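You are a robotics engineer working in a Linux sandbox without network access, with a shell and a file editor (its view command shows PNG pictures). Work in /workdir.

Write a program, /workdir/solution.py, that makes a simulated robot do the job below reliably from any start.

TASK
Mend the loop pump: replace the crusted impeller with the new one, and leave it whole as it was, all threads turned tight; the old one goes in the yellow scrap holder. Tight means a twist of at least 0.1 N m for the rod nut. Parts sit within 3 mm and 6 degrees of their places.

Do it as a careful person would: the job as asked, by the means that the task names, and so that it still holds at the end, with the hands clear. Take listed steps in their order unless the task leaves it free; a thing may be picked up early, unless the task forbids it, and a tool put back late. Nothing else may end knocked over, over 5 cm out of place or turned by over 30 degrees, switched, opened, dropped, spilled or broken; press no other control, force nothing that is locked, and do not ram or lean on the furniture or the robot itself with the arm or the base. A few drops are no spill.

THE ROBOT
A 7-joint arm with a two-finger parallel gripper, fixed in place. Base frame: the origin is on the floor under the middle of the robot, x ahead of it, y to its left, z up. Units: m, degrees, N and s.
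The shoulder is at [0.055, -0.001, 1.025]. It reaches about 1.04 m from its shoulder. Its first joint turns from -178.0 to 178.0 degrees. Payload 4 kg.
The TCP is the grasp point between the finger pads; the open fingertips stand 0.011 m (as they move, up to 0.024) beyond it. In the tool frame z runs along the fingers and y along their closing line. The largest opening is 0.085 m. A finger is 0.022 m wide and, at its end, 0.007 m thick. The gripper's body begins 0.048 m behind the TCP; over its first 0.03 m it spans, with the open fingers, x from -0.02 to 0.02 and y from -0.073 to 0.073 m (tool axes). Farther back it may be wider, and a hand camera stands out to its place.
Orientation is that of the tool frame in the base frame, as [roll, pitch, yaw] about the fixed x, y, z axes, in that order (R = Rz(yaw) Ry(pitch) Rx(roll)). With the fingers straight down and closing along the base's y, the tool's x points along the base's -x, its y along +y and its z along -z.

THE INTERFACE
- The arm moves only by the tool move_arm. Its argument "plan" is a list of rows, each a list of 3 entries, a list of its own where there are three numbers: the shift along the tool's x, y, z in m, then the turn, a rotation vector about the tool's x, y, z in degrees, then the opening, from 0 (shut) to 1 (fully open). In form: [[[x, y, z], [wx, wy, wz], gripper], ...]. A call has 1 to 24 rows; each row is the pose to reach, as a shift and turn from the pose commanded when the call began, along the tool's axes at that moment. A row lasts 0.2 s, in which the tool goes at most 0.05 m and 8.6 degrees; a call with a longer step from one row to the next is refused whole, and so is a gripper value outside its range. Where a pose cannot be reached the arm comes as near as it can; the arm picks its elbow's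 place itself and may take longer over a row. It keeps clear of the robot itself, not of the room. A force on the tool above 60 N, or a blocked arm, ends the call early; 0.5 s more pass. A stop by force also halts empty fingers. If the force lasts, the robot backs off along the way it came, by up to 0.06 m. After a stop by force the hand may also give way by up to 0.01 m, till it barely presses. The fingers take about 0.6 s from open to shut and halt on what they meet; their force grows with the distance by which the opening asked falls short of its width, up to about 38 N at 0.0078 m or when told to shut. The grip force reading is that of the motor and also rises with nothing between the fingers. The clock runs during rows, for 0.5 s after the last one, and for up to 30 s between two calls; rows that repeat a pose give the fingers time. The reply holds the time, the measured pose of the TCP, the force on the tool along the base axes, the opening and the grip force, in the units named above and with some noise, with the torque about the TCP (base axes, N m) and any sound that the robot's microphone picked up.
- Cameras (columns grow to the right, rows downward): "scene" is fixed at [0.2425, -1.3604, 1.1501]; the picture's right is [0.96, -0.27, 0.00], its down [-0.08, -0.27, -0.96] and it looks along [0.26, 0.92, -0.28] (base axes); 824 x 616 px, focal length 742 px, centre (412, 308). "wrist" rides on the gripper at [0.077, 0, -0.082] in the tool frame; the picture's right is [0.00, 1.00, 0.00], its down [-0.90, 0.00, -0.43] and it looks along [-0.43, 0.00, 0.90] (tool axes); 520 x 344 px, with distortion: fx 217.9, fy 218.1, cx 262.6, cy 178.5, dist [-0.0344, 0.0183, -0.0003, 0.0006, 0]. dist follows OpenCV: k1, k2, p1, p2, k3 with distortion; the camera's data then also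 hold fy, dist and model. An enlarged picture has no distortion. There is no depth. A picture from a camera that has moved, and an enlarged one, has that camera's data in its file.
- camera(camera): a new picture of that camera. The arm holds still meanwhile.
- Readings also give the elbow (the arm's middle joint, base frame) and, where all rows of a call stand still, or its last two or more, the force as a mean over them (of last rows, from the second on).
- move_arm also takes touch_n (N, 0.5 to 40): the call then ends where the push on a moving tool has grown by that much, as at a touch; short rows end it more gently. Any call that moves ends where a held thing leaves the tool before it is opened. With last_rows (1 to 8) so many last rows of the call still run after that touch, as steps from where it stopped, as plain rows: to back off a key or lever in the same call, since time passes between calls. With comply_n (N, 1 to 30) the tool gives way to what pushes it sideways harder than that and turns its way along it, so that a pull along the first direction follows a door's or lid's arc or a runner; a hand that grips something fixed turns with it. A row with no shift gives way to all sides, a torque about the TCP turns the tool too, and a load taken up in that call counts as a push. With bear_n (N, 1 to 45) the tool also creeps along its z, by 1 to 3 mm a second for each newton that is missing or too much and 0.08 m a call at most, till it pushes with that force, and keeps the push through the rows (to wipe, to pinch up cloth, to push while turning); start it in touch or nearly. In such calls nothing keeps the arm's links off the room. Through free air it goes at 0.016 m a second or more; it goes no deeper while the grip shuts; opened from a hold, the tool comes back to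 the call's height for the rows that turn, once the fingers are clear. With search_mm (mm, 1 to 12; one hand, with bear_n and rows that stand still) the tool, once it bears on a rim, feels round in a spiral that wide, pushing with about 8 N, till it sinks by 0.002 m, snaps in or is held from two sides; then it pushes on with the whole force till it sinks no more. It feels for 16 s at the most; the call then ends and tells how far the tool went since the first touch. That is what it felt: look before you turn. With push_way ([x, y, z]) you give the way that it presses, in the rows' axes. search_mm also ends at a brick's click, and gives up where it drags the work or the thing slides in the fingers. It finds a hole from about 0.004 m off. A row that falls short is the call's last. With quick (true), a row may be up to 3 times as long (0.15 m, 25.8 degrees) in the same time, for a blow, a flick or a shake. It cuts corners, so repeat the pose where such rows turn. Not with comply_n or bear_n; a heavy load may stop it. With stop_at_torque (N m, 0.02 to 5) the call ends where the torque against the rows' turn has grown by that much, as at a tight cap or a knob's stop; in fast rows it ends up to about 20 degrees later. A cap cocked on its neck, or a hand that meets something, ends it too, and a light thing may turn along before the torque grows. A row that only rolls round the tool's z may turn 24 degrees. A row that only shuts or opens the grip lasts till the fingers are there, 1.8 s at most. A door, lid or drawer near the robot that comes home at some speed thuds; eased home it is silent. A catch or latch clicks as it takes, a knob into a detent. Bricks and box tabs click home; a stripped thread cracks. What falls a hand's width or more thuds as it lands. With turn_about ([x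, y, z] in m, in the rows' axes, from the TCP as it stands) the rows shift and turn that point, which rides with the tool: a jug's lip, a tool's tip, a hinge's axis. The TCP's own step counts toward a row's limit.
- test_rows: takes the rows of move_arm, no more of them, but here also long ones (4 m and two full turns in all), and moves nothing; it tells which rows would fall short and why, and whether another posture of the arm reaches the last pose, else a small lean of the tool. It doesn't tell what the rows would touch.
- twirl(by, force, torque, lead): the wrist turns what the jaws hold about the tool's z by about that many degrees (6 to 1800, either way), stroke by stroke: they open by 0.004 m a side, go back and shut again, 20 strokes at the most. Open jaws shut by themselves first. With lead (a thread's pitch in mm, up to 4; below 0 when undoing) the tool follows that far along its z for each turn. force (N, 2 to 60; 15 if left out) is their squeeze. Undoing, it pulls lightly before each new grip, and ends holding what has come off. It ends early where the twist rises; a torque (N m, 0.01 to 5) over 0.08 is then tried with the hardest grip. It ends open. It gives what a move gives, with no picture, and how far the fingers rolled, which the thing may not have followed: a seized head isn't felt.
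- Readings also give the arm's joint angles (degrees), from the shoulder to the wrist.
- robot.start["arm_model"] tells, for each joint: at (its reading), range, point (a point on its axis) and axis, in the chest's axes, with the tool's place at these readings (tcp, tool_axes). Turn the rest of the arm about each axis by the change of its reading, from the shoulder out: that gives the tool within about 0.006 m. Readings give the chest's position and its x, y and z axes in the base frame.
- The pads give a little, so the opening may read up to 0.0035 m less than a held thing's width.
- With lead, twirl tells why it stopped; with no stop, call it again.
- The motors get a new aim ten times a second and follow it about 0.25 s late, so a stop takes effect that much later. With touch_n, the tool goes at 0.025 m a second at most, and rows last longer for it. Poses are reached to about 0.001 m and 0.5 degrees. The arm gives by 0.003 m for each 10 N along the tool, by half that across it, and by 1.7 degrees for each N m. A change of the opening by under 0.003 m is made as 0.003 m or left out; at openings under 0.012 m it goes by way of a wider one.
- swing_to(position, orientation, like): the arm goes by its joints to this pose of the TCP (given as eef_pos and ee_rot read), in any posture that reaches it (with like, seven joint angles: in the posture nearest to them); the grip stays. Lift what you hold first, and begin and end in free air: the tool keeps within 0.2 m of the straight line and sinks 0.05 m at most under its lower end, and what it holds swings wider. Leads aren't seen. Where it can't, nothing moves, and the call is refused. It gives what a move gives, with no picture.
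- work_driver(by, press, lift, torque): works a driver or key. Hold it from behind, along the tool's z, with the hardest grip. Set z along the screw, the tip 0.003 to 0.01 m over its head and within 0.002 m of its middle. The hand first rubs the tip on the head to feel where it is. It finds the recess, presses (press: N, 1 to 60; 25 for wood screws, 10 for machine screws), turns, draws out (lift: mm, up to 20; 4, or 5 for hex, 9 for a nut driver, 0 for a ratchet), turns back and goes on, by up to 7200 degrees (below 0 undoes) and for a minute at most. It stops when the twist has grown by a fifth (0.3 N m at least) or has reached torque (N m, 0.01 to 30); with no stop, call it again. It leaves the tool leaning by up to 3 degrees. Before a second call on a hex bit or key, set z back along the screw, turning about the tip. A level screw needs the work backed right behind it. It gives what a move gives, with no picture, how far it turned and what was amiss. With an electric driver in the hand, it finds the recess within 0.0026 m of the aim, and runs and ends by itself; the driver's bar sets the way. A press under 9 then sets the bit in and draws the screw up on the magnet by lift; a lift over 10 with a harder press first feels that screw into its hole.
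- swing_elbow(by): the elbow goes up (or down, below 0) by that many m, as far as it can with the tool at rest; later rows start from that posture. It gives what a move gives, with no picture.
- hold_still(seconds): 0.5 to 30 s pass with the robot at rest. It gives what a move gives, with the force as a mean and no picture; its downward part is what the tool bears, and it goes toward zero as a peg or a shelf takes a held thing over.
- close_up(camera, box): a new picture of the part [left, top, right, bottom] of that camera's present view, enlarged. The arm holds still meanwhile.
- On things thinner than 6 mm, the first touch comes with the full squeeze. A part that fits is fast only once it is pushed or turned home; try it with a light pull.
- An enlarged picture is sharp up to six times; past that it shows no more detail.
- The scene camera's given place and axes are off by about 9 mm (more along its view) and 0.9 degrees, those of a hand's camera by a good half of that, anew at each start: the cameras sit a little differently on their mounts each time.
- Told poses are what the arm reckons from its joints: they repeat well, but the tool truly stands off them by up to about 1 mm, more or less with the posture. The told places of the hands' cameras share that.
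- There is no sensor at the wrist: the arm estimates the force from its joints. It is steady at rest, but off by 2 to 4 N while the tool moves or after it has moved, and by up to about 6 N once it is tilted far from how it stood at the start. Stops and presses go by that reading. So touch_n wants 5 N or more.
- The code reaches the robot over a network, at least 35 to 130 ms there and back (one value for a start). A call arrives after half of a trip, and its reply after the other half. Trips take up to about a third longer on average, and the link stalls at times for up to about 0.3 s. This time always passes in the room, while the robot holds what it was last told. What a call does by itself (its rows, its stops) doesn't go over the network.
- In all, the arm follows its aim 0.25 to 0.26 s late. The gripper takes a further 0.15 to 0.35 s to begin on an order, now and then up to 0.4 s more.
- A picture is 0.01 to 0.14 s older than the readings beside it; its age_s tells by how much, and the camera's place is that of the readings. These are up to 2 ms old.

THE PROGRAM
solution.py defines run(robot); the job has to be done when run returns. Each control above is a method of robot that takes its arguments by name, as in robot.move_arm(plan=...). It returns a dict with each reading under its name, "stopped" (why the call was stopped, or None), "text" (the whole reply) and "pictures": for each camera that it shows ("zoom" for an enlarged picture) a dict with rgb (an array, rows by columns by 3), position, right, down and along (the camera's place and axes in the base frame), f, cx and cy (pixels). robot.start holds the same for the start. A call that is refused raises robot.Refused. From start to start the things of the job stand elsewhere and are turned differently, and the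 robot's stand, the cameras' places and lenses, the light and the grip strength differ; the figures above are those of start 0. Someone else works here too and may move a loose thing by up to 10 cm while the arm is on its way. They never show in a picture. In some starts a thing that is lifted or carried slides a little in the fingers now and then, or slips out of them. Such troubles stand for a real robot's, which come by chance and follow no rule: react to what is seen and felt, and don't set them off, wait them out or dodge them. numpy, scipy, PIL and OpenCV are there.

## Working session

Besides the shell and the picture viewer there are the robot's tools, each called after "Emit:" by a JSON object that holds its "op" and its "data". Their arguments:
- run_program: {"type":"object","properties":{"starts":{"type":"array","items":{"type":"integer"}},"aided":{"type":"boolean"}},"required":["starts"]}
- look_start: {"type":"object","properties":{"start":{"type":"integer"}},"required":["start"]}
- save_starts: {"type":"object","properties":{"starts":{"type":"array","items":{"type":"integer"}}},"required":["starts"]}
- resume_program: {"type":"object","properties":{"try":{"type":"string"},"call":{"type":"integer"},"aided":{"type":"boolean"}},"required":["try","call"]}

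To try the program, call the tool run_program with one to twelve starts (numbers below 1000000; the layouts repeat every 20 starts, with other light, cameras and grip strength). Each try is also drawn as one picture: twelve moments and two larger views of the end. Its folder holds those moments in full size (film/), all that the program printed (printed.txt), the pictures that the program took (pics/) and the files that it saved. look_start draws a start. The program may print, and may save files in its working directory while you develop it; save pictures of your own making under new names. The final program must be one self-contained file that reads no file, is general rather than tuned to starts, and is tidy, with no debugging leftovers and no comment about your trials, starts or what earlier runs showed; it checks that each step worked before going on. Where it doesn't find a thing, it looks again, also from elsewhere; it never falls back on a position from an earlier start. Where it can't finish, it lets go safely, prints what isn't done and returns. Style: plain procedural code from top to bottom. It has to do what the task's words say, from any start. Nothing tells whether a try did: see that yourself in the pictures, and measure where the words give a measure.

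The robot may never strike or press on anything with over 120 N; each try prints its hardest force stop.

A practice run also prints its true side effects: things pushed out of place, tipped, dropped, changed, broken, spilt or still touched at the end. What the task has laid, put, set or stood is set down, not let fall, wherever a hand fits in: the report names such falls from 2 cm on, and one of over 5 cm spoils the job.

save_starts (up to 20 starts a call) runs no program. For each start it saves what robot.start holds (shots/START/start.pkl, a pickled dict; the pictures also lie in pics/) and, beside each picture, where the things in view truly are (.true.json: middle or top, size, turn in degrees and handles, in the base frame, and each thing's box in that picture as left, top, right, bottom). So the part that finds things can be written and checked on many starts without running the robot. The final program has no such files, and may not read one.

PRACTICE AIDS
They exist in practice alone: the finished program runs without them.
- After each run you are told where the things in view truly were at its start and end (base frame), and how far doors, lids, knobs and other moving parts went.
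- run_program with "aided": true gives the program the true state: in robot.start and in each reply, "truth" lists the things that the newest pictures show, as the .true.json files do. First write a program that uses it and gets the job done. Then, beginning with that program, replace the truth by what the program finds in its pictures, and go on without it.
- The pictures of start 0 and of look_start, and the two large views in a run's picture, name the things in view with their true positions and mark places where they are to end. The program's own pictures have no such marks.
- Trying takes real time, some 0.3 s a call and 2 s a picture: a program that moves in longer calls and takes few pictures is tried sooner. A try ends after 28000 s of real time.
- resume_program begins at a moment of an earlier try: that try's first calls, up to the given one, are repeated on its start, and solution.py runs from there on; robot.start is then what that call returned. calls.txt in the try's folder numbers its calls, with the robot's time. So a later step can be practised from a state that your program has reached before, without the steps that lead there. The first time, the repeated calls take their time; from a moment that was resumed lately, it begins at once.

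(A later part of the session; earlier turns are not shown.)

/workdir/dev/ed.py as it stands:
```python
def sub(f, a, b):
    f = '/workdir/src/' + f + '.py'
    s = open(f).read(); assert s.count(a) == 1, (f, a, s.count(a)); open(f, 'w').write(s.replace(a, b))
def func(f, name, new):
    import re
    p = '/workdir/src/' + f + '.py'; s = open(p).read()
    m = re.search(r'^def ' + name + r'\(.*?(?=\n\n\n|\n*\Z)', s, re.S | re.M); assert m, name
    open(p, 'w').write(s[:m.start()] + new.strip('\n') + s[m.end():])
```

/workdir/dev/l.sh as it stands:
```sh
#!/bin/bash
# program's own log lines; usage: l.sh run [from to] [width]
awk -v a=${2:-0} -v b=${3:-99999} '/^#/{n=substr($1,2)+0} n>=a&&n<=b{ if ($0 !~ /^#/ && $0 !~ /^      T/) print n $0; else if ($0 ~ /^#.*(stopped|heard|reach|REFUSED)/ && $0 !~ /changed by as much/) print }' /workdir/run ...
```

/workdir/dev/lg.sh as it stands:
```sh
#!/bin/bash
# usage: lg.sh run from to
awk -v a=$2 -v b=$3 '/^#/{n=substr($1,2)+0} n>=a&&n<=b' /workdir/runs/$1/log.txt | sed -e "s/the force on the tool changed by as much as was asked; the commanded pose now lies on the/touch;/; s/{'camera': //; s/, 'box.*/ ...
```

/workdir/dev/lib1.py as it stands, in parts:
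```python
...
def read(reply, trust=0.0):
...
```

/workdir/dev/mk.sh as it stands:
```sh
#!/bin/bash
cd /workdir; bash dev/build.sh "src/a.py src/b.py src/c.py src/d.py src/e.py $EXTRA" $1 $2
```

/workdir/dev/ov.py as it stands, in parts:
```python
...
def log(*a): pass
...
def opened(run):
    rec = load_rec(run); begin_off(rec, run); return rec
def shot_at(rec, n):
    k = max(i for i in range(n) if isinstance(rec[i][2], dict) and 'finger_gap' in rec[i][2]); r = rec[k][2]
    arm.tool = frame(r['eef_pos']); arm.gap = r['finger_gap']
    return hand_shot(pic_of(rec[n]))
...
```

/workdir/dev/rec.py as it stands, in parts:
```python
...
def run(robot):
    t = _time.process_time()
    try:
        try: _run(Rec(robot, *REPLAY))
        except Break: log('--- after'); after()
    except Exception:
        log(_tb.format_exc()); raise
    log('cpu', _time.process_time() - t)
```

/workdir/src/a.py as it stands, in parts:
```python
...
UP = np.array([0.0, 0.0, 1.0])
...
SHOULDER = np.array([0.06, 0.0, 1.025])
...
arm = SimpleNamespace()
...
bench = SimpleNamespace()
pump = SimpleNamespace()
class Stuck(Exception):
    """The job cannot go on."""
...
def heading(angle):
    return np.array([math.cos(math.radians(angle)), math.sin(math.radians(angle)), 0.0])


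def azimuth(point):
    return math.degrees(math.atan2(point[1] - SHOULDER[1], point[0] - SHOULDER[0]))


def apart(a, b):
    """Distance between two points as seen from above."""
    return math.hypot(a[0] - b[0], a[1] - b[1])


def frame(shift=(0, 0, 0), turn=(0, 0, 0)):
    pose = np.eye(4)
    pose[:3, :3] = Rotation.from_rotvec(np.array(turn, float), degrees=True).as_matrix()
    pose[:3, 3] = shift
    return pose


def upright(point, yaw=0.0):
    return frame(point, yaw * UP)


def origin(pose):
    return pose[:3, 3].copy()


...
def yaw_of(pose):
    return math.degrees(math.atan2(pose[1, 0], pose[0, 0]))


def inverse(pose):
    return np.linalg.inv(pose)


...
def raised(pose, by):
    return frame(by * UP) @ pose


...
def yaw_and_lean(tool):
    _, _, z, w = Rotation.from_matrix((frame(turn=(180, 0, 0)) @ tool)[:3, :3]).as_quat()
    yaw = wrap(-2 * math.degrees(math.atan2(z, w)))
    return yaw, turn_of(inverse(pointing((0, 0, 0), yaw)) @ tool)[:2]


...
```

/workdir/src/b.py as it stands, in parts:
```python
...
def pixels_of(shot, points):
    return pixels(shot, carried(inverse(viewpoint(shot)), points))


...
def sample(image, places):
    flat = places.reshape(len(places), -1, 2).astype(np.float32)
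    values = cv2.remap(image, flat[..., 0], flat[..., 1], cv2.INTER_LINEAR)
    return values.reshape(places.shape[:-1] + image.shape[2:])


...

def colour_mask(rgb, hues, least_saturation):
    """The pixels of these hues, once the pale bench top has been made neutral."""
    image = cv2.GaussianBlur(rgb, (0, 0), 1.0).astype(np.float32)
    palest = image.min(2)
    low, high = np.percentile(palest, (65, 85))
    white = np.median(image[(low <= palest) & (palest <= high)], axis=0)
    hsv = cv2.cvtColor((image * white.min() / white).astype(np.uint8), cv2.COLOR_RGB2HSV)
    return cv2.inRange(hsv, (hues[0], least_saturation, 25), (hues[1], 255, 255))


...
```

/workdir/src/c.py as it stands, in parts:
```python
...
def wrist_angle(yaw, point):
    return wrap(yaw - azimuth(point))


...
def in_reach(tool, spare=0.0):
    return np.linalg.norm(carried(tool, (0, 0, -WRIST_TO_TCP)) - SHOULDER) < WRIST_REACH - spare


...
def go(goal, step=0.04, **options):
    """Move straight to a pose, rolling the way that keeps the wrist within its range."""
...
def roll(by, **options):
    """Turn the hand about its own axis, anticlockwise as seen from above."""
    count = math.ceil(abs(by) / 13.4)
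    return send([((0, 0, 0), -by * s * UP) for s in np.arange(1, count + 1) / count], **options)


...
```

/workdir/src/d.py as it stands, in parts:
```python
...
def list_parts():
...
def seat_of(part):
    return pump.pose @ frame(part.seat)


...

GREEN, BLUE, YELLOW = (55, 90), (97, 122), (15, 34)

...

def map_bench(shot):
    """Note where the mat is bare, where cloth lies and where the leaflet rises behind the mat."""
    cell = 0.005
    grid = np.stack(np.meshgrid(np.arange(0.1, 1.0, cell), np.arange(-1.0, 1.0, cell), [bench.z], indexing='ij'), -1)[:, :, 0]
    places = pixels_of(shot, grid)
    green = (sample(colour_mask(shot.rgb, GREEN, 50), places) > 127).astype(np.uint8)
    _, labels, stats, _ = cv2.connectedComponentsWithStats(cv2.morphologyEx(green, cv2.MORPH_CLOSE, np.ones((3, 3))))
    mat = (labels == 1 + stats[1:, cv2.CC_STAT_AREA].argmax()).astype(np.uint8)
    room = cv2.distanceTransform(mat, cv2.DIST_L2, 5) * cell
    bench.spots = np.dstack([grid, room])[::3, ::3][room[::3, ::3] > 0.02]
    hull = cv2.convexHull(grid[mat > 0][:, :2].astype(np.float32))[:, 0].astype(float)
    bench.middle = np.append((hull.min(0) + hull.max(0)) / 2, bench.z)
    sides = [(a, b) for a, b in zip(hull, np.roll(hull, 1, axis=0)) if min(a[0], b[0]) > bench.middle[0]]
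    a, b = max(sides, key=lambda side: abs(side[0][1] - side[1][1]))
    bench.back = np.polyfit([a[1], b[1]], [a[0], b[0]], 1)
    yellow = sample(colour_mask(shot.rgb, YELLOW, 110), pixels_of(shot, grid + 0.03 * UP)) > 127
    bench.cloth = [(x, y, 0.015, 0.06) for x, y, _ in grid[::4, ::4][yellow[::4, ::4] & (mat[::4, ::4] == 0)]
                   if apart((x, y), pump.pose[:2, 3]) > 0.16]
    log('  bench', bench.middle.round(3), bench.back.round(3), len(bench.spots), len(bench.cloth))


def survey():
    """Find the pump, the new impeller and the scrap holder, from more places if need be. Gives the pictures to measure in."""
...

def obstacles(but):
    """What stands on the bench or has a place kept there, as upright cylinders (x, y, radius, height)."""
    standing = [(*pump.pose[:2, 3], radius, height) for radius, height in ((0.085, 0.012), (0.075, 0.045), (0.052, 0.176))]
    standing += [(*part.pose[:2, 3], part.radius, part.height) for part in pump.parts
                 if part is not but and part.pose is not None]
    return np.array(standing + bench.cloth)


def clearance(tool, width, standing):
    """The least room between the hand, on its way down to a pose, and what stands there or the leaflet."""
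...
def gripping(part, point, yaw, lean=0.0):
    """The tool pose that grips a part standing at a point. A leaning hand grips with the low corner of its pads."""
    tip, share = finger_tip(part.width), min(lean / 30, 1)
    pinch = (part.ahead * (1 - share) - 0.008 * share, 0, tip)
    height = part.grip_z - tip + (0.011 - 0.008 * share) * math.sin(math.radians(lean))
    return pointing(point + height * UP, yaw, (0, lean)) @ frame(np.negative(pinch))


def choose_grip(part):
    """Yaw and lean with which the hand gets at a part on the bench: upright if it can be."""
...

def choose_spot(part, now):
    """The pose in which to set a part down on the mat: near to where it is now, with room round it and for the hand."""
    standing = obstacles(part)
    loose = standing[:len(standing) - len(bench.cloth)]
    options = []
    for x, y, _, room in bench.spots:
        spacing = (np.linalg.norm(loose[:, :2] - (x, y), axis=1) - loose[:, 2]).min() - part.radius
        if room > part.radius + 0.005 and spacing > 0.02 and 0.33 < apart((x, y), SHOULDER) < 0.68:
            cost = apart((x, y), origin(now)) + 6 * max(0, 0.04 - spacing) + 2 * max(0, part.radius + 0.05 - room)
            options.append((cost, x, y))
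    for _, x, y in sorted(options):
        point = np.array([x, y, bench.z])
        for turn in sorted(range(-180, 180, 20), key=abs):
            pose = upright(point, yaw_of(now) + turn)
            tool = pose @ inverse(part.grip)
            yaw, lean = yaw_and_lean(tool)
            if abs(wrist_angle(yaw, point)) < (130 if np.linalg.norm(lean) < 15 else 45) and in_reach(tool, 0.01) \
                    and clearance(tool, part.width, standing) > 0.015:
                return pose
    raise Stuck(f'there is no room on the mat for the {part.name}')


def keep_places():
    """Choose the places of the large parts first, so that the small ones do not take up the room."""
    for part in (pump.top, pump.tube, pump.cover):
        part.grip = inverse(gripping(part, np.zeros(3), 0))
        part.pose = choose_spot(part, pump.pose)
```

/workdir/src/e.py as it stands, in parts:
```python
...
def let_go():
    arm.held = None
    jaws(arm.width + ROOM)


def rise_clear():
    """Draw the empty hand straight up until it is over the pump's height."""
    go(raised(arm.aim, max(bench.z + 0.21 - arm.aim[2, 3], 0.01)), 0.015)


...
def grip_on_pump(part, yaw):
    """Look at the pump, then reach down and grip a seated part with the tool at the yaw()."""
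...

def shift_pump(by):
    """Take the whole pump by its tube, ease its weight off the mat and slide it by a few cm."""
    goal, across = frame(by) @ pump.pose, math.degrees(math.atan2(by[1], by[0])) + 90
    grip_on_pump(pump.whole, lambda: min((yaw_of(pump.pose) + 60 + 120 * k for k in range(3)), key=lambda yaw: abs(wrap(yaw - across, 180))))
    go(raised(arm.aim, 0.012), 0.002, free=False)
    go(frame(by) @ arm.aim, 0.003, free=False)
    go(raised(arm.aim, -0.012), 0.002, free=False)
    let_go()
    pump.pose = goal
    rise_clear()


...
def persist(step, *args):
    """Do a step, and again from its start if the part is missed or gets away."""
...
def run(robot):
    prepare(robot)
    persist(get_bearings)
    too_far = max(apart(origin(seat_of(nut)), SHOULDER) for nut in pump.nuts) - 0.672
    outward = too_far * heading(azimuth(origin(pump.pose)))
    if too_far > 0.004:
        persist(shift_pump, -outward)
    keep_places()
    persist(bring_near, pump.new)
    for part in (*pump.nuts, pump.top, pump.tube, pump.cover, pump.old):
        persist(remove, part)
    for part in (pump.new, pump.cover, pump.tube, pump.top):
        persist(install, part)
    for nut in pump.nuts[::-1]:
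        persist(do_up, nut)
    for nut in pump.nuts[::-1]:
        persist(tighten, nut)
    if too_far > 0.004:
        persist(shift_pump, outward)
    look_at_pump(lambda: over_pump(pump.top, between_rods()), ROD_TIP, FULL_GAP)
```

```bash
cd /workdir; cat > dev/p.py <<'EOF'
from ed import *
sub('d', "GREEN, BLUE, YELLOW = (55, 90), (97, 122), (15, 34)", "GREEN, BLUE, YELLOW = (58, 93, 45), (98, 120, 45), (14, 32, 110)")
import re
s = open('/workdir/src/d.py').read()
s = re.sub(r'(GREEN|BLUE|YELLOW), \d+\)', r'\1)', s)
open('/workdir/src/d.py', 'w').write(s)
sub('b', 'def colour_mask(rgb, hues, least_saturation):\n    """The pixels of these hues, once', 'def colour_mask(rgb, colour):\n    """The pixels of a colour (lowest hue, highest hue, least saturation), once')
sub('b', "(hues[0], least_saturation, 25), (hues[1], 255, 255)", "(colour[0], colour[2], 25), (colour[1], 255, 255)")
func('d', 'map_bench', '''
def map_bench(shot):
    """Note where the mat is free, where cloth lies and where the leaflet rises behind the mat."""
    cell = 0.005
    grid = np.stack(np.meshgrid(np.arange(0.1, 1.0, cell), np.arange(-1.0, 1.0, cell), [bench.z], indexing='ij'), -1)[:, :, 0]
    green = (sample(colour_mask(shot.rgb, GREEN), pixels_of(shot, grid)) > 127).astype(np.uint8)
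    _, labels, stats, _ = cv2.connectedComponentsWithStats(cv2.morphologyEx(green, cv2.MORPH_CLOSE, np.ones((3, 3))))
    mat = labels == 1 + stats[1:, cv2.CC_STAT_AREA].argmax()
    hull = cv2.convexHull(np.argwhere(mat)[:, ::-1].astype(np.int32))
    from_pump = np.linalg.norm(grid - origin(pump.pose), axis=2)
    mat |= (cv2.fillConvexPoly(0 * green, hull, 1) > 0) & (from_pump < 0.15)
    room = cv2.distanceTransform(mat.astype(np.uint8), cv2.DIST_L2, 5) * cell
    bench.spots = np.dstack([grid, room])[::2, ::2][room[::2, ::2] > 0.015]
    corners = grid[hull[:, 0, 1], hull[:, 0, 0]]
    bench.middle = (corners.min(0) + corners.max(0)) / 2
    sides = [(a, b) for a, b in zip(corners, np.roll(corners, 1, axis=0)) if min(a[0], b[0]) > bench.middle[0]]
    a, b = max(sides, key=lambda side: abs(side[0][1] - side[1][1]))
    bench.back = np.polyfit([a[1], b[1]], [a[0], b[0]], 1)
    yellow = sample(colour_mask(shot.rgb, YELLOW), pixels_of(shot, grid + 0.03 * UP)) > 127
    bench.cloth = [(x, y, 0.015, 0.06) for x, y, _ in grid[::4, ::4][(yellow & ~mat & (from_pump > 0.16))[::4, ::4]]]
    log('  bench', bench.middle.round(3), bench.back.round(3), len(bench.spots), len(bench.cloth))
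''')
func('d', 'obstacles', '''
def obstacles(but):
    """What stands on the bench or has a place kept there, as upright cylinders (x, y, radius, height)."""
    standing = [(*pump.pose[:2, 3], radius, height) for radius, height in ((0.085, 0.012), (0.075, 0.045), (0.052, 0.176))]
    standing += [(*part.pose[:2, 3], part.radius, -1 if part.on_pump and not but.on_pump else part.height)
                 for part in pump.parts if part is not but and part.pose is not None]
    return np.array(standing + bench.cloth)
''')
func('d', 'choose_spot', '''
def choose_spot(part, now):
    """The pose in which to set a part down on the mat: near to where it is now, with room round it and for the hand."""
    standing = obstacles(part)
    loose = standing[:len(standing) - len(bench.cloth)]
    options = []
    for x, y, _, room in bench.spots:
        spacing = (np.linalg.norm(loose[:, :2] - (x, y), axis=1) - loose[:, 2]).min() - part.radius
        if room > min(part.radius + 0.005, 0.04) and spacing > 0.015 and 0.33 < apart((x, y), SHOULDER) < 0.68:
            options.append((apart((x, y), origin(now)) + 6 * max(0, 0.03 - spacing) + 2 * max(0, 0.05 - room), x, y))
    for least, (_, x, y) in itertools.product((0.015, 0.007), sorted(options)):
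        point = np.array([x, y, bench.z])
        for turn in sorted(range(-180, 180, 20), key=abs):
            pose = upright(point, yaw_of(now) + turn)
            tool = pose @ inverse(part.grip)
            yaw, lean = yaw_and_lean(tool)
            if abs(wrist_angle(yaw, point)) < (130 if np.linalg.norm(lean) < 15 else 45) and in_reach(tool, 0.01) \\
                    and clearance(tool, part.width, standing) > least:
                return pose
    raise Stuck(f'there is no room on the mat for the {part.name}')
''')
EOF
cd dev; python p.py; cd ..; cat > dev/t10.py <<'EOF'
exec(open('/workdir/dev/ov.py').read())
import json, glob
def plan(label):
    too_far = max(apart(origin(seat_of(nut)), SHOULDER) for nut in pump.nuts) - 0.672
    if too_far > 0.004: pump.pose = frame(-too_far * heading(azimuth(origin(pump.pose)))) @ pump.pose
    t = time.time(); worst = []
    try:
        keep_places()
        for p in (pump.new, *pump.nuts, pump.top, pump.tube, pump.cover):
            p.on_pump = False
            p.grip = inverse(gripping(p, np.zeros(3), 0, 35 if p is pump.new else 0)); p.pose = choose_spot(p, seat_of(p) if p is not pump.new else upright(bench.middle - (0, 0.25, 0), -60))
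        pump.old.on_pump = False
        for p in (pump.new, pump.cover, pump.tube, pump.top, *pump.nuts[::-1]):
            way = choose_grip(p); worst.append((round(clearance(gripping(p, origin(p.pose), *way), p.width, obstacles(p))*1e3), way[1])); p.pose = None
    except Stuck as e: print(e)
    print(label, (pump.pose[:2, 3]*100).round(), [w[0] for w in worst], [w[1] for w in worst if w[1]], round(time.time() - t, 1))
for run in ('014_start5', '014_start8', '014_start19', '013_start0', '013_start4', '013_start6', '011_start14', '011_start9', '011_start7'):
    rec = opened(run)
    n = min(i for i, r in enumerate(rec) if r[0] == 'close_up')
    map_bench(shot_at(rec, n)); plan(run)
    if run == '014_start8': base = (bench.spots.copy(), bench.middle.copy(), bench.back.copy(), np.array(bench.cloth), np.array([0.685, -0.23]))
for k in range(20):
    T = {}
    for f in glob.glob(f'/workdir/shots/{k}/pics/*.true.json'):
        for t in json.load(open(f))['things']: T[t['name']] = t
    h = [t for n, t in T.items() if 'holder' in n]
    if not h: print(k, 'no holder'); continue
    d = np.array(h[0].get('top', h[0].get('centre'))[:2]) - base[4]
    list_parts(); pump.pose = upright((*T['pump cover']['centre'][:2], 0.74), T['loop pump']['yaw'] + 90)
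    bench.spots = base[0] + [*d, 0, 0]; bench.middle = base[1] + [*d, 0]; bench.back = base[2] + [0, d[0]]; bench.cloth = [tuple(c) for c in base[3] + [*d, 0, 0]]
    plan(k)
EOF
python dev/t10.py
```

```text
014_start5 [ 48. -48.] [9, 24, 19, 20, 21, 12, 9] [] 0.3
014_start8 [ 43. -52.] [17, 9, 9, 42, 14, 11, 10] [] 0.3
014_start19 [ 51. -47.] [17, 16, 17, 12, 12, 9, 19] [] 0.3
013_start0 [ 42. -50.] [22, 9, 21, 12, 13, 11, 11] [] 0.3
013_start4 [ 50. -42.] [11, 10, 24, 12, 13, 10, 9] [] 0.3
013_start6 [ 38. -35.] [28, 14, 32, 64, 65, 10, 11] [] 0.3
011_start14 [ 50. -45.] [13, 12, 22, 9, 11, 8, 9] [] 0.4
011_start9 [ 52. -45.] [28, 8, 23, 9, 11, 11, 12] [] 0.3
011_start7 [ 41. -28.] [47, 9, 36, 26, 9, 14, 21] [] 0.3
0 [ 42. -50.] [30, 17, 21, 17, 12, 14, 10] [] 0.3
1 [ 42. -36.] [15, 10, 43, 66, 9, 9, 20] [] 0.3
2 [ 34. -43.] [16, 11, 43, 57, 20, 13, 13] [] 0.3
3 [ 38. -43.] [21, 11, 44, 27, 11, 13, 8] [] 0.4
4 [ 50. -42.] [27, 10, 23, 32, 57, 13, 9] [] 0.3
5 [ 48. -48.] [8, 9, 20, 43, 9, 13, 42] [] 0.3
6 [ 38. -35.] [33, 29, 32, 51, 11, 26, 11] [] 0.2
7 [ 42. -28.] [23, 24, 22, 59, 12, 12, 21] [] 0.4
8 [ 43. -52.] [17, 9, 9, 42, 14, 11, 10] [] 0.3
9 [ 52. -45.] [21, 11, 22, 39, 58, 10, 10] [] 0.4
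10 [ 41. -38.] [15, 10, 40, 29, 10, 10, 25] [] 0.4
11 [ 42. -29.] [37, 11, 43, 31, 29, 13, 10] [] 0.3
12 [ 32. -46.] [11, 14, 44, 52, 13, 12, 10] [] 0.3
13 [ 43. -38.] [42, 10, 17, 9, 13, 8, 25] [] 0.2
14 [ 50. -46.] [21, 15, 20, 38, 9, 9, 13] [] 0.3
15 [ 44. -31.] [32, 9, 18, 63, 11, 11, 10] [] 0.3
16 [ 49. -45.] [12, 19, 19, 49, 10, 11, 9] [] 0.3
17 [ 37. -51.] [10, 18, 27, 10, 25, 11, 9] [] 0.3
18 [ 40. -36.] [28, 22, 42, 66, 11, 11, 12] [] 0.2
19 [ 51. -47.] [33, 9, 21, 14, 13, 9, 9] [] 0.3
```

```bash
cd /workdir; cat > dev/p.py <<'EOF'
from ed import *
func('e', 'shift_pump', '''
def shift_pump(goal):
    """Take the whole pump by its tube, ease its weight off the mat and slide it to a point a few cm away."""
    def yaw():
        way = goal - origin(pump.pose)
        return min((yaw_of(pump.pose) + 60 + 120 * k for k in range(3)), key=lambda angle: abs(heading(angle) @ way))
    grip_on_pump(pump.whole, yaw)
    slide = frame(goal - origin(pump.pose))
    go(raised(arm.aim, 0.012), 0.002, free=False)
    go(slide @ arm.aim, 0.003, free=False)
    go(raised(arm.aim, -0.012), 0.002, free=False)
    let_go()
    pump.pose = slide @ pump.pose
    rise_clear()
''')
sub('e', "persist(shift_pump, -outward)", "persist(shift_pump, origin(pump.pose) - outward)")
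sub('e', "persist(shift_pump, outward)", "persist(shift_pump, origin(pump.pose) + outward)")
EOF
cd dev; python p.py; cd ..; sed -i 's/log(_tb.format_exc()); raise/log(_tb.format_exc())/' dev/rec.py; bash dev/mk.sh
```

```text
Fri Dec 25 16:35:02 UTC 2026
```

Emit:
{"op": "run_program", "data": {"starts": [20,21,22,23,24,25,26,27,28,29], "aided": true}}

```text
start 20: the program ran to its end; ended at 1252 s after 646 calls; force stops 0; side effects: none; picture: runs/016_start20/film.png
truly, at the start (base frame, m): loop pump middle [0.421, -0.5, 0.823], turned -136.0 degrees; new impeller middle [0.432, -0.81, 0.754], turned -100.0 degrees; pump cover middle [0.423, -0.502, 0.811], turned -136.0 degrees; reservoir tube middle [0.423, -0.502, 0.856], turned -136.0 degrees; reservoir top middle [0.43, -0.509, 0.897], turned -136.0 degrees; rod nut middle [0.451, -0.531, 0.907], turned -136.0 degrees; rod nut middle [0.434, -0.464, 0.907], turned -136.0 degrees; rod nut middle [0.384, -0.512, 0.907], turned -136.0 degrees; yellow scrap holder top [0.585, -0.28, 0.744], turned -90.0 degrees; drip towel middle [0.37, -0.227, 0.76], its own corners [[0.311, -0.199, 0.741], [0.344, -0.313, 0.741], [0.413, -0.321, 0.741], [0.466, -0.112, 0.742]], 29% lying open
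truly, at the end (base frame, m): loop pump middle [0.421, -0.5, 0.823], turned -136.0 degrees; pump cover middle [0.423, -0.502, 0.811], turned -137.0 degrees; reservoir tube middle [0.424, -0.502, 0.856], turned -137.0 degrees; reservoir top middle [0.43, -0.51, 0.897], turned -136.0 degrees; rod nut middle [0.451, -0.531, 0.907], turned -144.0 degrees; rod nut middle [0.434, -0.464, 0.907], turned -142.0 degrees; rod nut middle [0.384, -0.512, 0.907], turned -105.0 degrees; crusted impeller middle [0.584, -0.285, 0.754], turned 15.0 degrees; yellow scrap holder top [0.585, -0.28, 0.744], turned -90.0 degrees; drip towel middle [0.37, -0.227, 0.76], its own corners [[0.311, -0.199, 0.741], [0.344, -0.313, 0.741], [0.413, -0.321, 0.741], [0.466, -0.112, 0.742]], 29% lying open; blue spares tray middle [0.447, -0.83, 0.746], turned -100.0 degrees; leaflet middle [0.808, -0.546, 0.873], turned -81.0 degrees

start 21: the program ran to its end; ended at 1175 s after 645 calls; force stops 0; side effects: none; picture: runs/016_start21/film.png
truly, at the start (base frame, m): loop pump middle [0.417, -0.363, 0.823], turned -98.0 degrees; new impeller middle [0.577, -0.665, 0.754], turned -98.0 degrees; pump cover middle [0.42, -0.364, 0.811], turned -98.0 degrees; reservoir tube middle [0.42, -0.364, 0.856], turned -98.0 degrees; reservoir top middle [0.43, -0.365, 0.897], turned -98.0 degrees; rod nut middle [0.46, -0.369, 0.907], turned -98.0 degrees; rod nut middle [0.405, -0.327, 0.907], turned -98.0 degrees; rod nut middle [0.396, -0.396, 0.907], turned -98.0 degrees; yellow scrap holder top [0.685, -0.13, 0.744], turned -90.0 degrees
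truly, at the end (base frame, m): loop pump middle [0.418, -0.363, 0.823], turned -98.0 degrees; pump cover middle [0.421, -0.364, 0.811], turned -98.0 degrees; reservoir tube middle [0.421, -0.364, 0.856], turned -97.0 degrees; reservoir top middle [0.431, -0.365, 0.897], turned -98.0 degrees; rod nut middle [0.46, -0.369, 0.907], turned -70.0 degrees; rod nut middle [0.405, -0.327, 0.907], turned -88.0 degrees; rod nut middle [0.396, -0.395, 0.907], turned -144.0 degrees; crusted impeller middle [0.684, -0.135, 0.754], turned -90.0 degrees; yellow scrap holder top [0.685, -0.13, 0.744], turned -90.0 degrees; drip towel middle [0.47, -0.077, 0.76], its own corners [[0.411, -0.049, 0.741], [0.444, -0.163, 0.741], [0.513, -0.171, 0.741], [0.566, 0.038, 0.742]], 29% lying open; leaflet middle [0.803, -0.469, 0.873], turned -95.0 degrees; blue spares tray middle [0.592, -0.685, 0.746], turned -98.0 degrees

start 22: the program ran to its end; ended at 790 s after 468 calls; force stops 0; side effects: none; picture: runs/016_start22/film.png
truly, at the start (base frame, m): loop pump middle [0.343, -0.434, 0.823], turned -38.0 degrees; new impeller middle [0.449, -0.746, 0.754], turned -74.0 degrees; pump cover middle [0.344, -0.432, 0.811], turned -38.0 degrees; reservoir tube middle [0.344, -0.432, 0.856], turned -38.0 degrees; reservoir top middle [0.35, -0.424, 0.897], turned -38.0 degrees; rod nut middle [0.369, -0.4, 0.907], turned -38.0 degrees; rod nut middle [0.305, -0.427, 0.907], turned -38.0 degrees; rod nut middle [0.36, -0.469, 0.907], turned -38.0 degrees; yellow scrap holder top [0.585, -0.23, 0.744], turned -90.0 degrees; drip towel middle [0.37, -0.177, 0.76], its own corners [[0.311, -0.149, 0.741], [0.344, -0.263, 0.741], [0.413, -0.271, 0.741],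 [0.466, -0.062, 0.742]], 29% lying open
truly, at the end (base frame, m): loop pump middle [0.343, -0.434, 0.823], turned -37.0 degrees; pump cover middle [0.345, -0.432, 0.811], turned -37.0 degrees; reservoir tube middle [0.345, -0.432, 0.856], turned -41.0 degrees; reservoir top middle [0.35, -0.424, 0.897], turned -37.0 degrees; rod nut middle [0.47, -0.47, 0.748], turned -85.0 degrees; rod nut middle [0.24, -0.36, 0.748], turned 115.0 degrees; rod nut middle [0.327, -0.516, 0.749], turned 116.0 degrees; crusted impeller middle [0.583, -0.234, 0.754], turned -83.0 degrees; yellow scrap holder top [0.585, -0.23, 0.744], turned -90.0 degrees; drip towel middle [0.37, -0.177, 0.76], its own corners [[0.311, -0.149, 0.741], [0.344, -0.263, 0.741], [0.413, -0.271, 0.741], [0.466, -0.062, 0.742]], 29% lying open; blue spares tray middle [0.471, -0.758, 0.746], turned -74.0 degrees; leaflet middle [0.692, -0.532, 0.873], turned -99.0 degrees

start 23: the program ran to its end; ended at 1123 s after 618 calls; force stops 0; side effects: none; picture: runs/016_start23/film.png
truly, at the start (base frame, m): loop pump middle [0.377, -0.431, 0.823], turned -174.0 degrees; new impeller middle [0.52, -0.678, 0.754], turned -71.0 degrees; pump cover middle [0.378, -0.434, 0.811], turned -174.0 degrees; reservoir tube middle [0.378, -0.434, 0.856], turned -174.0 degrees; reservoir top middle [0.379, -0.444, 0.897], turned -174.0 degrees; rod nut middle [0.382, -0.474, 0.907], turned -174.0 degrees; rod nut middle [0.41, -0.41, 0.907], turned -174.0 degrees; rod nut middle [0.341, -0.418, 0.907], turned -174.0 degrees; yellow scrap holder top [0.635, -0.13, 0.744], turned -90.0 degrees; drip towel middle [0.42, -0.077, 0.76], its own corners [[0.361, -0.049, 0.741], [0.394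, -0.163, 0.741], [0.463, -0.171, 0.741], [0.516, 0.038, 0.742]], 29% lying open; leaflet middle [0.742, -0.377, 0.873], turned -103.0 degrees
truly, at the end (base frame, m): loop pump middle [0.376, -0.437, 0.823], turned 180.0 degrees; pump cover middle [0.377, -0.44, 0.811], turned 180.0 degrees; reservoir tube middle [0.377, -0.44, 0.856], turned 180.0 degrees; reservoir top middle [0.376, -0.449, 0.897], turned 179.0 degrees; rod nut middle [0.398, -0.532, 0.748], turned 52.0 degrees; rod nut middle [0.411, -0.42, 0.907], turned 131.0 degrees; rod nut middle [0.342, -0.419, 0.907], turned -156.0 degrees; crusted impeller middle [0.632, -0.131, 0.754], turned -91.0 degrees; yellow scrap holder top [0.635, -0.13, 0.744], turned -90.0 degrees; blue spares tray middle [0.543, -0.69, 0.746], turned -71.0 degrees; leaflet middle [0.742, -0.377, 0.873], turned -103.0 degrees; fan nut middle [0.404, -0.92, 0.752], turned 90.0 degrees; fan nut middle [0.362, -0.92, 0.752], turned 90.0 degrees; fan nut middle [0.446, -0.92, 0.752], turned 90.0 degrees

start 24: the program ran to its end; ended at 1241 s after 655 calls; force stops 0; side effects: none; picture: runs/016_start24/film.png
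truly, at the start (base frame, m): loop pump middle [0.496, -0.425, 0.823], turned -66.0 degrees; new impeller middle [0.427, -0.674, 0.754], turned -82.0 degrees; pump cover middle [0.499, -0.424, 0.811], turned -66.0 degrees; reservoir tube middle [0.499, -0.424, 0.856], turned -66.0 degrees; reservoir top middle [0.508, -0.42, 0.897], turned -66.0 degrees; rod nut middle [0.535, -0.408, 0.907], turned -66.0 degrees; rod nut middle [0.466, -0.4, 0.907], turned -66.0 degrees; rod nut middle [0.494, -0.463, 0.907], turned -66.0 degrees; yellow scrap holder top [0.635, -0.13, 0.744], turned -90.0 degrees; drip towel middle [0.42, -0.077, 0.76], its own corners [[0.361, -0.049, 0.741], [0.394, -0.163, 0.741], [0.463, -0.171, 0.741], [0.516, 0.038, 0.742]], 29% lying open
truly, at the end (base frame, m): loop pump middle [0.496, -0.424, 0.823], turned -66.0 degrees; pump cover middle [0.499, -0.423, 0.811], turned -66.0 degrees; reservoir tube middle [0.499, -0.422, 0.856], turned -66.0 degrees; reservoir top middle [0.508, -0.419, 0.897], turned -66.0 degrees; rod nut middle [0.535, -0.407, 0.907], turned -87.0 degrees; rod nut middle [0.466, -0.399, 0.907], turned -45.0 degrees; rod nut middle [0.494, -0.463, 0.907], turned -94.0 degrees; crusted impeller middle [0.631, -0.133, 0.754], turned -89.0 degrees; yellow scrap holder top [0.635, -0.13, 0.744], turned -90.0 degrees; blue spares tray middle [0.447, -0.69, 0.746], turned -82.0 degrees; leaflet middle [0.868, -0.347, 0.873], turned -87.0 degrees; drip towel middle [0.42, -0.077, 0.76], its own corners [[0.361, -0.049, 0.741], [0.394, -0.163, 0.741], [0.463, -0.171, 0.741], [0.516, 0.038, 0.742]], 29% lying open

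start 25: the program ran to its end; ended at 1242 s after 659 calls; force stops 0; side effects: none; picture: runs/016_start25/film.png
truly, at the start (base frame, m): loop pump middle [0.504, -0.505, 0.823], turned -54.0 degrees; new impeller middle [0.531, -0.697, 0.754], turned -105.0 degrees; pump cover middle [0.507, -0.504, 0.811], turned -54.0 degrees; reservoir tube middle [0.507, -0.504, 0.856], turned -54.0 degrees; reservoir top middle [0.515, -0.498, 0.897], turned -54.0 degrees; rod nut middle [0.539, -0.48, 0.907], turned -54.0 degrees; rod nut middle [0.47, -0.487, 0.907], turned -54.0 degrees; rod nut middle [0.511, -0.543, 0.907], turned -54.0 degrees; yellow scrap holder top [0.735, -0.18, 0.744], turned -90.0 degrees; drip towel middle [0.52, -0.127, 0.76], its own corners [[0.461, -0.099, 0.741], [0.494, -0.213, 0.741], [0.563, -0.22, 0.741], [0.616, -0.012, 0.742]], 29% lying open
truly, at the end (base frame, m): loop pump middle [0.501, -0.504, 0.823], turned -54.0 degrees; pump cover middle [0.505, -0.501, 0.811], turned -54.0 degrees; reservoir tube middle [0.505, -0.502, 0.856], turned -54.0 degrees; reservoir top middle [0.512, -0.497, 0.897], turned -55.0 degrees; rod nut middle [0.536, -0.479, 0.907], turned -44.0 degrees; rod nut middle [0.467, -0.486, 0.907], turned -50.0 degrees; rod nut middle [0.508, -0.542, 0.907], turned -51.0 degrees; crusted impeller middle [0.733, -0.183, 0.754], turned -92.0 degrees; yellow scrap holder top [0.735, -0.18, 0.744], turned -90.0 degrees; blue spares tray middle [0.543, -0.719, 0.746], turned -105.0 degrees; leaflet middle [0.818, -0.535, 0.873], turned -102.0 degrees; drip towel middle [0.52, -0.127, 0.76], its own corners [[0.461, -0.099, 0.741], [0.494, -0.213, 0.741], [0.563, -0.22, 0.741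], [0.616, -0.012, 0.742]], 29% lying open

start 26: the program ran to its end; ended at 1172 s after 654 calls; force stops 0; side effects: none; picture: runs/016_start26/film.png
truly, at the start (base frame, m): loop pump middle [0.381, -0.351, 0.823], turned -17.0 degrees; new impeller middle [0.533, -0.678, 0.754], turned -120.0 degrees; pump cover middle [0.382, -0.348, 0.811], turned -17.0 degrees; reservoir tube middle [0.382, -0.348, 0.856], turned -17.0 degrees; reservoir top middle [0.385, -0.339, 0.897], turned -17.0 degrees; rod nut middle [0.393, -0.31, 0.907], turned -17.0 degrees; rod nut middle [0.343, -0.357, 0.907], turned -17.0 degrees; rod nut middle [0.409, -0.377, 0.907], turned -17.0 degrees; yellow scrap holder top [0.635, -0.13, 0.744], turned -90.0 degrees
truly, at the end (base frame, m): loop pump middle [0.381, -0.35, 0.823], turned -17.0 degrees; pump cover middle [0.382, -0.349, 0.811], turned -17.0 degrees; reservoir tube middle [0.382, -0.348, 0.856], turned 102.0 degrees; reservoir top middle [0.385, -0.339, 0.897], turned -17.0 degrees; rod nut middle [0.394, -0.31, 0.907], turned 2.0 degrees; rod nut middle [0.343, -0.357, 0.907], turned -6.0 degrees; rod nut middle [0.409, -0.377, 0.907], turned -7.0 degrees; crusted impeller middle [0.634, -0.134, 0.754], turned -60.0 degrees; yellow scrap holder top [0.635, -0.13, 0.744], turned -90.0 degrees; drip towel middle [0.42, -0.077, 0.76], its own corners [[0.361, -0.049, 0.741], [0.394, -0.163, 0.741], [0.463, -0.171, 0.741], [0.516, 0.038, 0.742]], 29% lying open; blue spares tray middle [0.539, -0.703, 0.746], turned -120.0 degrees

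start 27: the program ran to its end; ended at 1247 s after 683 calls; force stops 0; side effects: none; picture: runs/016_start27/film.png
truly, at the start (base frame, m): loop pump middle [0.413, -0.276, 0.823], turned -138.0 degrees; new impeller middle [0.465, -0.6, 0.754], turned -78.0 degrees; pump cover middle [0.415, -0.278, 0.811], turned -138.0 degrees; reservoir tube middle [0.415, -0.278, 0.856], turned -138.0 degrees; reservoir top middle [0.421, -0.286, 0.897], turned -138.0 degrees; rod nut middle [0.441, -0.308, 0.907], turned -138.0 degrees; rod nut middle [0.427, -0.24, 0.907], turned -138.0 degrees; rod nut middle [0.375, -0.287, 0.907], turned -138.0 degrees; yellow scrap holder top [0.585, -0.08, 0.744], turned -90.0 degrees; drip towel middle [0.37, -0.027, 0.76], its own corners [[0.311, 0.001, 0.741], [0.344, -0.113, 0.741], [0.413, -0.121, 0.741], [0.466, 0.088, 0.742]], 29% lying open
truly, at the end (base frame, m): loop pump middle [0.413, -0.276, 0.823], turned -138.0 degrees; pump cover middle [0.415, -0.278, 0.811], turned -138.0 degrees; reservoir tube middle [0.415, -0.278, 0.856], turned -138.0 degrees; reservoir top middle [0.422, -0.286, 0.897], turned -138.0 degrees; rod nut middle [0.442, -0.308, 0.907], turned -152.0 degrees; rod nut middle [0.427, -0.24, 0.907], turned -169.0 degrees; rod nut middle [0.376, -0.287, 0.907], turned -135.0 degrees; crusted impeller middle [0.584, -0.081, 0.754], turned -91.0 degrees; yellow scrap holder top [0.585, -0.08, 0.744], turned -90.0 degrees; drip towel middle [0.37, -0.027, 0.76], its own corners [[0.311, 0.001, 0.741], [0.344, -0.113, 0.741], [0.413, -0.121, 0.741], [0.466, 0.088, 0.742]], 29% lying open; leaflet middle [0.804, -0.29, 0.873], turned -98.0 degrees; blue spares tray middle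 [0.487, -0.614, 0.746], turned -78.0 degrees

start 28: the program ran to its end; ended at 1308 s after 684 calls; force stops 0; side effects: none; picture: runs/016_start28/film.png
truly, at the start (base frame, m): loop pump middle [0.444, -0.55, 0.823], turned -62.0 degrees; new impeller middle [0.535, -0.755, 0.754], turned -90.0 degrees; pump cover middle [0.446, -0.549, 0.811], turned -62.0 degrees; reservoir tube middle [0.446, -0.549, 0.856], turned -62.0 degrees; reservoir top middle [0.455, -0.544, 0.897], turned -62.0 degrees; rod nut middle [0.482, -0.53, 0.907], turned -62.0 degrees; rod nut middle [0.412, -0.528, 0.907], turned -62.0 degrees; rod nut middle [0.445, -0.589, 0.907], turned -62.0 degrees; yellow scrap holder top [0.685, -0.23, 0.744], turned -90.0 degrees; drip towel middle [0.47, -0.177, 0.76], its own corners [[0.411, -0.149, 0.741], [0.444, -0.263, 0.741], [0.513, -0.271, 0.741], [0.566, -0.062, 0.742]], 29% lying open
truly, at the end (base frame, m): loop pump middle [0.443, -0.55, 0.823], turned -62.0 degrees; pump cover middle [0.446, -0.547, 0.811], turned -63.0 degrees; reservoir tube middle [0.446, -0.548, 0.856], turned -62.0 degrees; reservoir top middle [0.455, -0.544, 0.897], turned -62.0 degrees; rod nut middle [0.481, -0.53, 0.907], turned -140.0 degrees; rod nut middle [0.412, -0.527, 0.907], turned -58.0 degrees; rod nut middle [0.444, -0.588, 0.907], turned -61.0 degrees; crusted impeller middle [0.684, -0.233, 0.754], turned -88.0 degrees; yellow scrap holder top [0.685, -0.23, 0.744], turned -90.0 degrees; blue spares tray middle [0.553, -0.773, 0.746], turned -90.0 degrees; drip towel middle [0.47, -0.177, 0.76], its own corners [[0.411, -0.149, 0.741], [0.444, -0.263, 0.741], [0.513, -0.271, 0.741], [0.566, -0.062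, 0.742]], 29% lying open; leaflet middle [0.857, -0.517, 0.873], turned -87.0 degrees

start 29: the program ran to its end; ended at 1191 s after 652 calls; force stops 0; side effects: none; picture: runs/016_start29/film.png
truly, at the start (base frame, m): loop pump middle [0.515, -0.451, 0.823], turned -61.0 degrees; new impeller middle [0.533, -0.799, 0.754], turned -60.0 degrees; pump cover middle [0.518, -0.45, 0.811], turned -61.0 degrees; reservoir tube middle [0.518, -0.45, 0.856], turned -61.0 degrees; reservoir top middle [0.526, -0.445, 0.897], turned -61.0 degrees; rod nut middle [0.553, -0.43, 0.907], turned -61.0 degrees; rod nut middle [0.483, -0.429, 0.907], turned -61.0 degrees; rod nut middle [0.517, -0.49, 0.907], turned -61.0 degrees; yellow scrap holder top [0.635, -0.23, 0.744], turned -90.0 degrees; drip towel middle [0.42, -0.177, 0.76], its own corners [[0.361, -0.149, 0.741], [0.394, -0.263, 0.741], [0.463, -0.271, 0.741], [0.516, -0.062, 0.742]], 29% lying open
truly, at the end (base frame, m): loop pump middle [0.515, -0.451, 0.823], turned -61.0 degrees; pump cover middle [0.518, -0.45, 0.811], turned -61.0 degrees; reservoir tube middle [0.518, -0.45, 0.856], turned -62.0 degrees; reservoir top middle [0.526, -0.445, 0.897], turned -61.0 degrees; rod nut middle [0.552, -0.431, 0.907], turned -41.0 degrees; rod nut middle [0.483, -0.429, 0.907], turned -46.0 degrees; rod nut middle [0.516, -0.49, 0.907], turned -51.0 degrees; crusted impeller middle [0.635, -0.235, 0.754], turned -88.0 degrees; yellow scrap holder top [0.635, -0.23, 0.744], turned -90.0 degrees; leaflet middle [0.815, -0.443, 0.873], turned -99.0 degrees; drip towel middle [0.42, -0.177, 0.76], its own corners [[0.361, -0.149, 0.741], [0.394, -0.263, 0.741], [0.463,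 -0.271, 0.741], [0.516, -0.062, 0.742]], 29% lying open; blue spares tray middle [0.557, -0.805, 0.746], turned -60.0 degrees
```

```bash
cd /workdir; cat > dev/st.sh <<'EOF'
#!/bin/bash
# summary of notable events; usage: st.sh prefix
for d in /workdir/runs/$1*; do r=$(basename $d); echo "== $r grip $(grep -o ' g 0.018[0-9]* [0-9.]*' $d/log.txt | head -1)"; bash /workdir/dev/l.sh $r 0 99999 400 | awk '/STEP/{step=$2" "$3" "$4} /AGAIN|SLID|SEARCHED|Stuck|Error|met some|seek|REFUSED|out of reach|heard|down False|TURN|FOUND/{ if ($0 ~ /^#/) {n=$1; sub(/.*\[./,""); print "  " n, $0} else print "  " step, "|", $0}' | cut -c1-${2:-150} | head -${3:-14}; done
EOF
bash dev/st.sh 016
```

```text
== 016_start20 grip  g 0.0184 40.9
  install ['pump cover'] | 352 seek part ([265.16, -427.04, 740.02]), -46.2, 0.0) 0.92
== 016_start21 grip  g 0.0188 40.6
  install ['new impeller'] | 350 SEARCHED -0.39 [-6.5 0.6 7.4] [0.19 0.26]
== 016_start22 grip  g 0.0184 21.9
  bring_near ['new impeller'] | 40 AGAIN True
  bring_near ['new impeller'] | 54 SLID
  remove ['crusted impeller'] | 338 SLID
  install ['reservoir tube'] | 394 SLID
  do_up ['rod nut'] | 427 AGAIN True
  do_up ['rod nut'] | 436 seek part ([325.89, -517.66, 739.51]), -160.0, 0.0) 0.64
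  do_up ['rod nut'] | 444 seek part ([326.14, -517.43, 739.51]), -160.0, 0.0) 0.56
  do_up ['rod nut'] | 452 seek part ([327.17, -520.01, 739.51]), -160.0, 0.0) 0.44
  do_up ['rod nut'] | 460 seek part ([326.12, -517.55, 739.51]), -160.0, 0.0) 0.53
  do_up ['rod nut'] | 468 seek part ([326.83, -519.58, 739.51]), -160.0, 0.0) 0.45
  do_up ['rod nut'] | 468 raise Stuck(f'the {part.name} was not found')
  do_up ['rod nut'] | 468<run_path>.Stuck: the rod nut was not found
== 016_start23 grip  g 0.0187 29.1
  do_up ['rod nut'] | 575 seek part ([398.31, -531.56, 740.7 ]), -120.0, 0.0) 0.94
  do_up ['rod nut'] | 581 met something 47.4023
  do_up ['rod nut'] | 581 AGAIN False
  do_up ['rod nut'] | 588 met something 46.6023
  do_up ['rod nut'] | 588 AGAIN False
  do_up ['rod nut'] | 595 met something 46.4023
  do_up ['rod nut'] | 595 AGAIN False
  do_up ['rod nut'] | 602 met something 46.6023
  do_up ['rod nut'] | 602 AGAIN False
  do_up ['rod nut'] | 609 met something 46.7023
  do_up ['rod nut'] | 609 AGAIN False
  do_up ['rod nut'] | 616 met something 46.7023
  do_up ['rod nut'] | 616 AGAIN False
  do_up ['rod nut'] | 618 raise Stuck('a part keeps getting away')
== 016_start24 grip  g 0.0183 33.7
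== 016_start25 grip  g 0.0183 30.2
== 016_start26 grip  g 0.0185 38.8
  remove ['rod nut'] | 178 SLID
  install ['reservoir top'] | 398 SEARCHED -0.3 [0. 0.5 -0.9] [1.43 0.18]
  do_up ['rod nut'] | 408 AGAIN False
  do_up ['rod nut'] | 417 seek part ([597.59, -297.76, 740.04]), -39.9, 0.0) 0.9
== 016_start27 grip  g 0.0187 37.7
  install ['new impeller'] | 353 AGAIN False
  install ['new impeller'] | 362 seek part ([373.65, -538.06, 740.01]), -0.1, 0.0) 0.92
== 016_start28 grip  g 0.0184 33.5
== 016_start29 grip  g 0.0184 38.5
  remove ['crusted impeller'] | 311 met something 46.6580
  remove ['crusted impeller'] | 311 AGAIN False
  do_up ['rod nut'] | 421 SLID
  do_up ['rod nut'] | 547 seek part ([495.79, -331.05, 740.04]), -39.9, 0.0) 0.92
```

```bash
cd /workdir; bash dev/l.sh 016_start22 30 470 175 | grep "in hand\|STEP\|inserted" | grep -v "STEP remove" | sed 's/in hand //'; bash dev/lg.sh 016_start22 35 41 220 | grep "^#"; bash dev/lg.sh 016_start22 422 428 220 | grep "^#"
```

```text
31STEP bring_near ['new impeller']
42STEP bring_near ['new impeller']
54 new impeller was [-14. 0. 37.95] firm [-12.69 0.31 38.57] 0.55 loose [-11.33 0.28 35.91] [-0.4 -0.9] 0.75
130 rod nut was [-0.05 -0.14 27. ] firm [-0.06 0.05 27. ] 0.78 loose [-0.25 0.11 27.52] [-0.7 -0.2] 0.79
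198 rod nut was [-0. -0.09 27. ] firm [-0.44 0.03 27. ] 0.77 loose [-0.42 0.18 27.12] [-0.5 -0.6] 0.79
264 rod nut was [0. -0.09 27. ] firm [-0.51 0.04 27. ] 0.8 loose [-0.25 0.08 26.68] [-0.1 -0.1] 0.81
282 reservoir top was [0.39 0. 39.89] firm [-0.41 0.06 39.89] 0.74 loose [-0.3 0.03 39.88] [-0.3 0. ] 0.74
300 reservoir tube was [2.09 0. 70.78] firm [2.33 0.08 70.78] 0.74 loose [1.88 0.35 70.76] [0.3 -0.2] 0.73
319 pump cover was [3.83 0. 35.1 ] firm [3.62 0.09 35.1 ] 0.83 loose [3.62 0.14 34.78] [0.5 -0.2] 0.82
338 crusted impeller was [4.13 0. 34.2 ] firm [5.22 0.08 34.2 ] 0.56 loose [4.31 0.12 37.1 ] [-0.9 0. ] 0.7
342STEP install ['new impeller']
356 new impeller was [2.96 0. 35.08] firm [3.02 0.07 35.08] 0.77 loose [2.91 0.08 35.79] [-1.6 0.2] 0.8
360 inserted new impeller True 0.29 [-0.8 -0.5 0.3] [-0.34 -0.37]
362STEP install ['pump cover']
375 pump cover was [4.38 0. 34.39] firm [3.95 0.01 34.39] 0.77 loose [3.93 0.05 34.09] [0.5 -0.1] 0.76
379 inserted pump cover True 0.1 [-0.4 0.3 -0.2] [-0.13 0.09]
381STEP install ['reservoir tube']
394 reservoir tube was [3.23 0. 69.17] firm [4.28 -0.54 69.16] 0.64 loose [2.3 0.33 70.7 ] [0.7 -0.2] 0.75
398 inserted reservoir tube True -0.11 [1. -0.1 -0.1] [-0.26 -0.34]
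400STEP install ['reservoir top']
414 reservoir top was [0.11 0. 39.49] firm [0.06 0.03 39.49] 0.73 loose [-0.03 0.05 39.71] [-0. -0.] 0.73
416 inserted reservoir top True 0.2 [1. 0.3 -0.5] [-0.04 -0.18]
418STEP do_up ['rod nut']
429STEP do_up ['rod nut']
#35 close_up 'wrist'
#36 t55.5 0.4468 -0.7412 0.8001 | -179.9 -28.0 -62.3 F 1.4 -0.1 -1.2 Mz 0.16 g 0.0251 0.0 j7 6.4  
#37 t57.1 0.4465 -0.7411 0.7793 | -179.9 -27.9 -62.3 F 1.8 -0.5 -0.8 Mz 0.21 g 0.0251 0.1 j7 6.6 {'touch_n': 6} 
#38 t58.4 0.4466 -0.7411 0.7801 | -179.9 -27.9 -62.3 F 1.6 -1.0 0.4 Mz 0.18 g 0.0135 21.9 j7 6.6  
#39 t59.4 0.4469 -0.741 0.7948 | -179.9 -27.9 -62.3 F 2.6 0.5 -1.7 Mz -0.07 g 0.0135 21.3 j7 6.4  
#40 t60.9 0.4464 -0.7413 0.9361 | -179.9 -28.1 -62.4 F 1.1 -0.8 -0.8 Mz 0.22 g 0.0 16.1 j7 3.9  ['stopped in row 5: the held thing left the tool; the commanded pose is now the measured one']
#41 t62.3 0.4468 -0.7414 0.9357 | -179.9 -28.2 -62.4 F 0.8 -0.6 -0.8 Mz 0.22 g 0.0248 0.1 j7 3.9  
#422 close_up 'wrist'
#423 t738.4 0.3604 -0.55 0.7814 | 179.9 0.0 -57.5 F 0.4 -0.6 -1.7 Mz 0.09 g 0.0313 0.1 j7 2.0  
#424 t739.8 0.3601 -0.5502 0.7657 | 179.9 0.1 -57.5 F 0.3 -1.2 0.7 Mz 0.28 g 0.0313 0.0 j7 2.1 {'touch_n': 6} 
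#425 t741.0 0.3601 -0.5503 0.7661 | 179.9 0.1 -58.0 F 0.1 -1.2 1.2 Mz 0.24 g 0.0184 22.0 j7 1.7  
#426 t742.0 0.3601 -0.5499 0.7812 | 179.9 0.1 -58.0 F 0.1 -1.2 -0.4 Mz -0.1 g 0.0184 22.0 j7 1.7  
#427 t743.5 0.3598 -0.5503 0.9381 | 179.9 0.0 -58.1 F 0.7 0.8 -1.9 Mz 0.05 g 0.0 16.8 j7 2.5  ['stopped in row 5: the held thing left the tool; the commanded pose is now the measured one']
#428 t744.7 0.3599 -0.5505 0.9385 | 179.9 0.0 -58.1 F 1.0 1.0 -1.8 Mz 0.03 g 0.0308 0.0 j7 2.5  
```

```bash
cd /workdir; bash dev/l.sh 016_start23 565 583 175; bash dev/lg.sh 016_start23 578 582 200 | grep "^#\|T loop";  bash dev/l.sh 016_start29 304 320 175; bash dev/lg.sh 016_start29 309 312 200 | grep "^#"; for s in 20 21 24 25 26 27 28 29; do bash dev/l.sh 016_start$s | grep twirl | awk '{printf "%s%s ", ($0 ~ /torque asked/ ? "T" : "-"), $NF}'; echo; done
```

```text
566STEP do_up ['rod nut']
571 part rod nut [-16. 0.] ([472.67, -544.83, 740.7 ]), -120.0, 0.0) 0.21
575 seek part ([398.31, -531.56, 740.7 ]), -120.0, 0.0) 0.94
579 part rod nut [-76. 0.] ([398.51, -531.17, 740.7 ]), -120.0, 0.0) 0.84
581 met something 47.4023
581 AGAIN False
583STEP do_up ['rod nut']
#578 hold_ t1070.7 0.3985 -0.5312 0.8217 | -179.9 0.0 -75.7 F -0.6 -0.2 -0.1 Mz 0.02 g 0.0425 0.1 j7 -9.9 {'seconds': 0.5} 
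#579 close_up 'wrist'
#580 t1072.3 0.3992 -0.5337 0.8151 | -179.5 1.0 -75.6 F -7.4 7.4 46.5 Mz 0.0 g 0.0312 0.0 j7 -9.6  
#581 t1073.5 0.4001 -0.5359 0.8151 | -179.4 1.1 -75.6 F -0.9 -0.2 -0.7 Mz 0.0 g 0.0312 0.1 j7 -9.5 {'touch_n': 6} ["stopped in row 3: touch; row's line, as far along as the tool got"]
#582 t1074.3 0.3997 -0.5357 0.8146 | -179.4 0.9 -75.6 F -0.9 0.4 -0.6 Mz -0.01 g 0.0312 0.0 j7 -9.5  
305STEP remove ['crusted impeller']
309 pump ([517.39, -450.22, 740.04]), 29.3, 0.0) 0.78
311 met something 46.6580
311 AGAIN False
313STEP remove ['crusted impeller']
316 pump ([517.48, -450.33, 740.04]), 29.2, 0.0) 0.77
#309 close_up 'wrist'
#310 t559.0 0.5142 -0.4485 0.9439 | 180.0 -0.1 -30.6 F -1.3 -0.8 -2.7 Mz -0.04 g 0.0252 0.0 j7 4.5  
#311 t563.3 0.5146 -0.4493 0.8762 | 180.0 -0.1 -30.6 F -2.2 -0.8 -1.3 Mz -0.1 g 0.0252 0.1 j7 3.2 {'touch_n': 6} ["stopped in row 19: touch; row's line, as far along as the tool got"]
#312 t564.6 0.5146 -0.4493 0.8761 | 180.0 -0.1 -30.7 F -2.3 -1.0 -1.3 Mz -0.1 g 0.0696 0.0 j7 3.2  
-roll T2.0 -rol T2.0 -rol T1.0 
-rol T2.0 -rol T1.0 -ro T22.0 
-roll T2.0 -rol T2.0 -roll T2.0 
-roll T2.0 -roll T2.0 -roll T1.0 
-rol T2.0 -rol T2.0 -rol T1.0 
-roll T2.0 -roll T2.0 -['fingers T246.0 -rol T2.0 
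-roll T2.0 -ro T32.0 -rolle T2.0 -ro T2.0 
-rol T2.0 -r T2.0 -rol T2.0 
```

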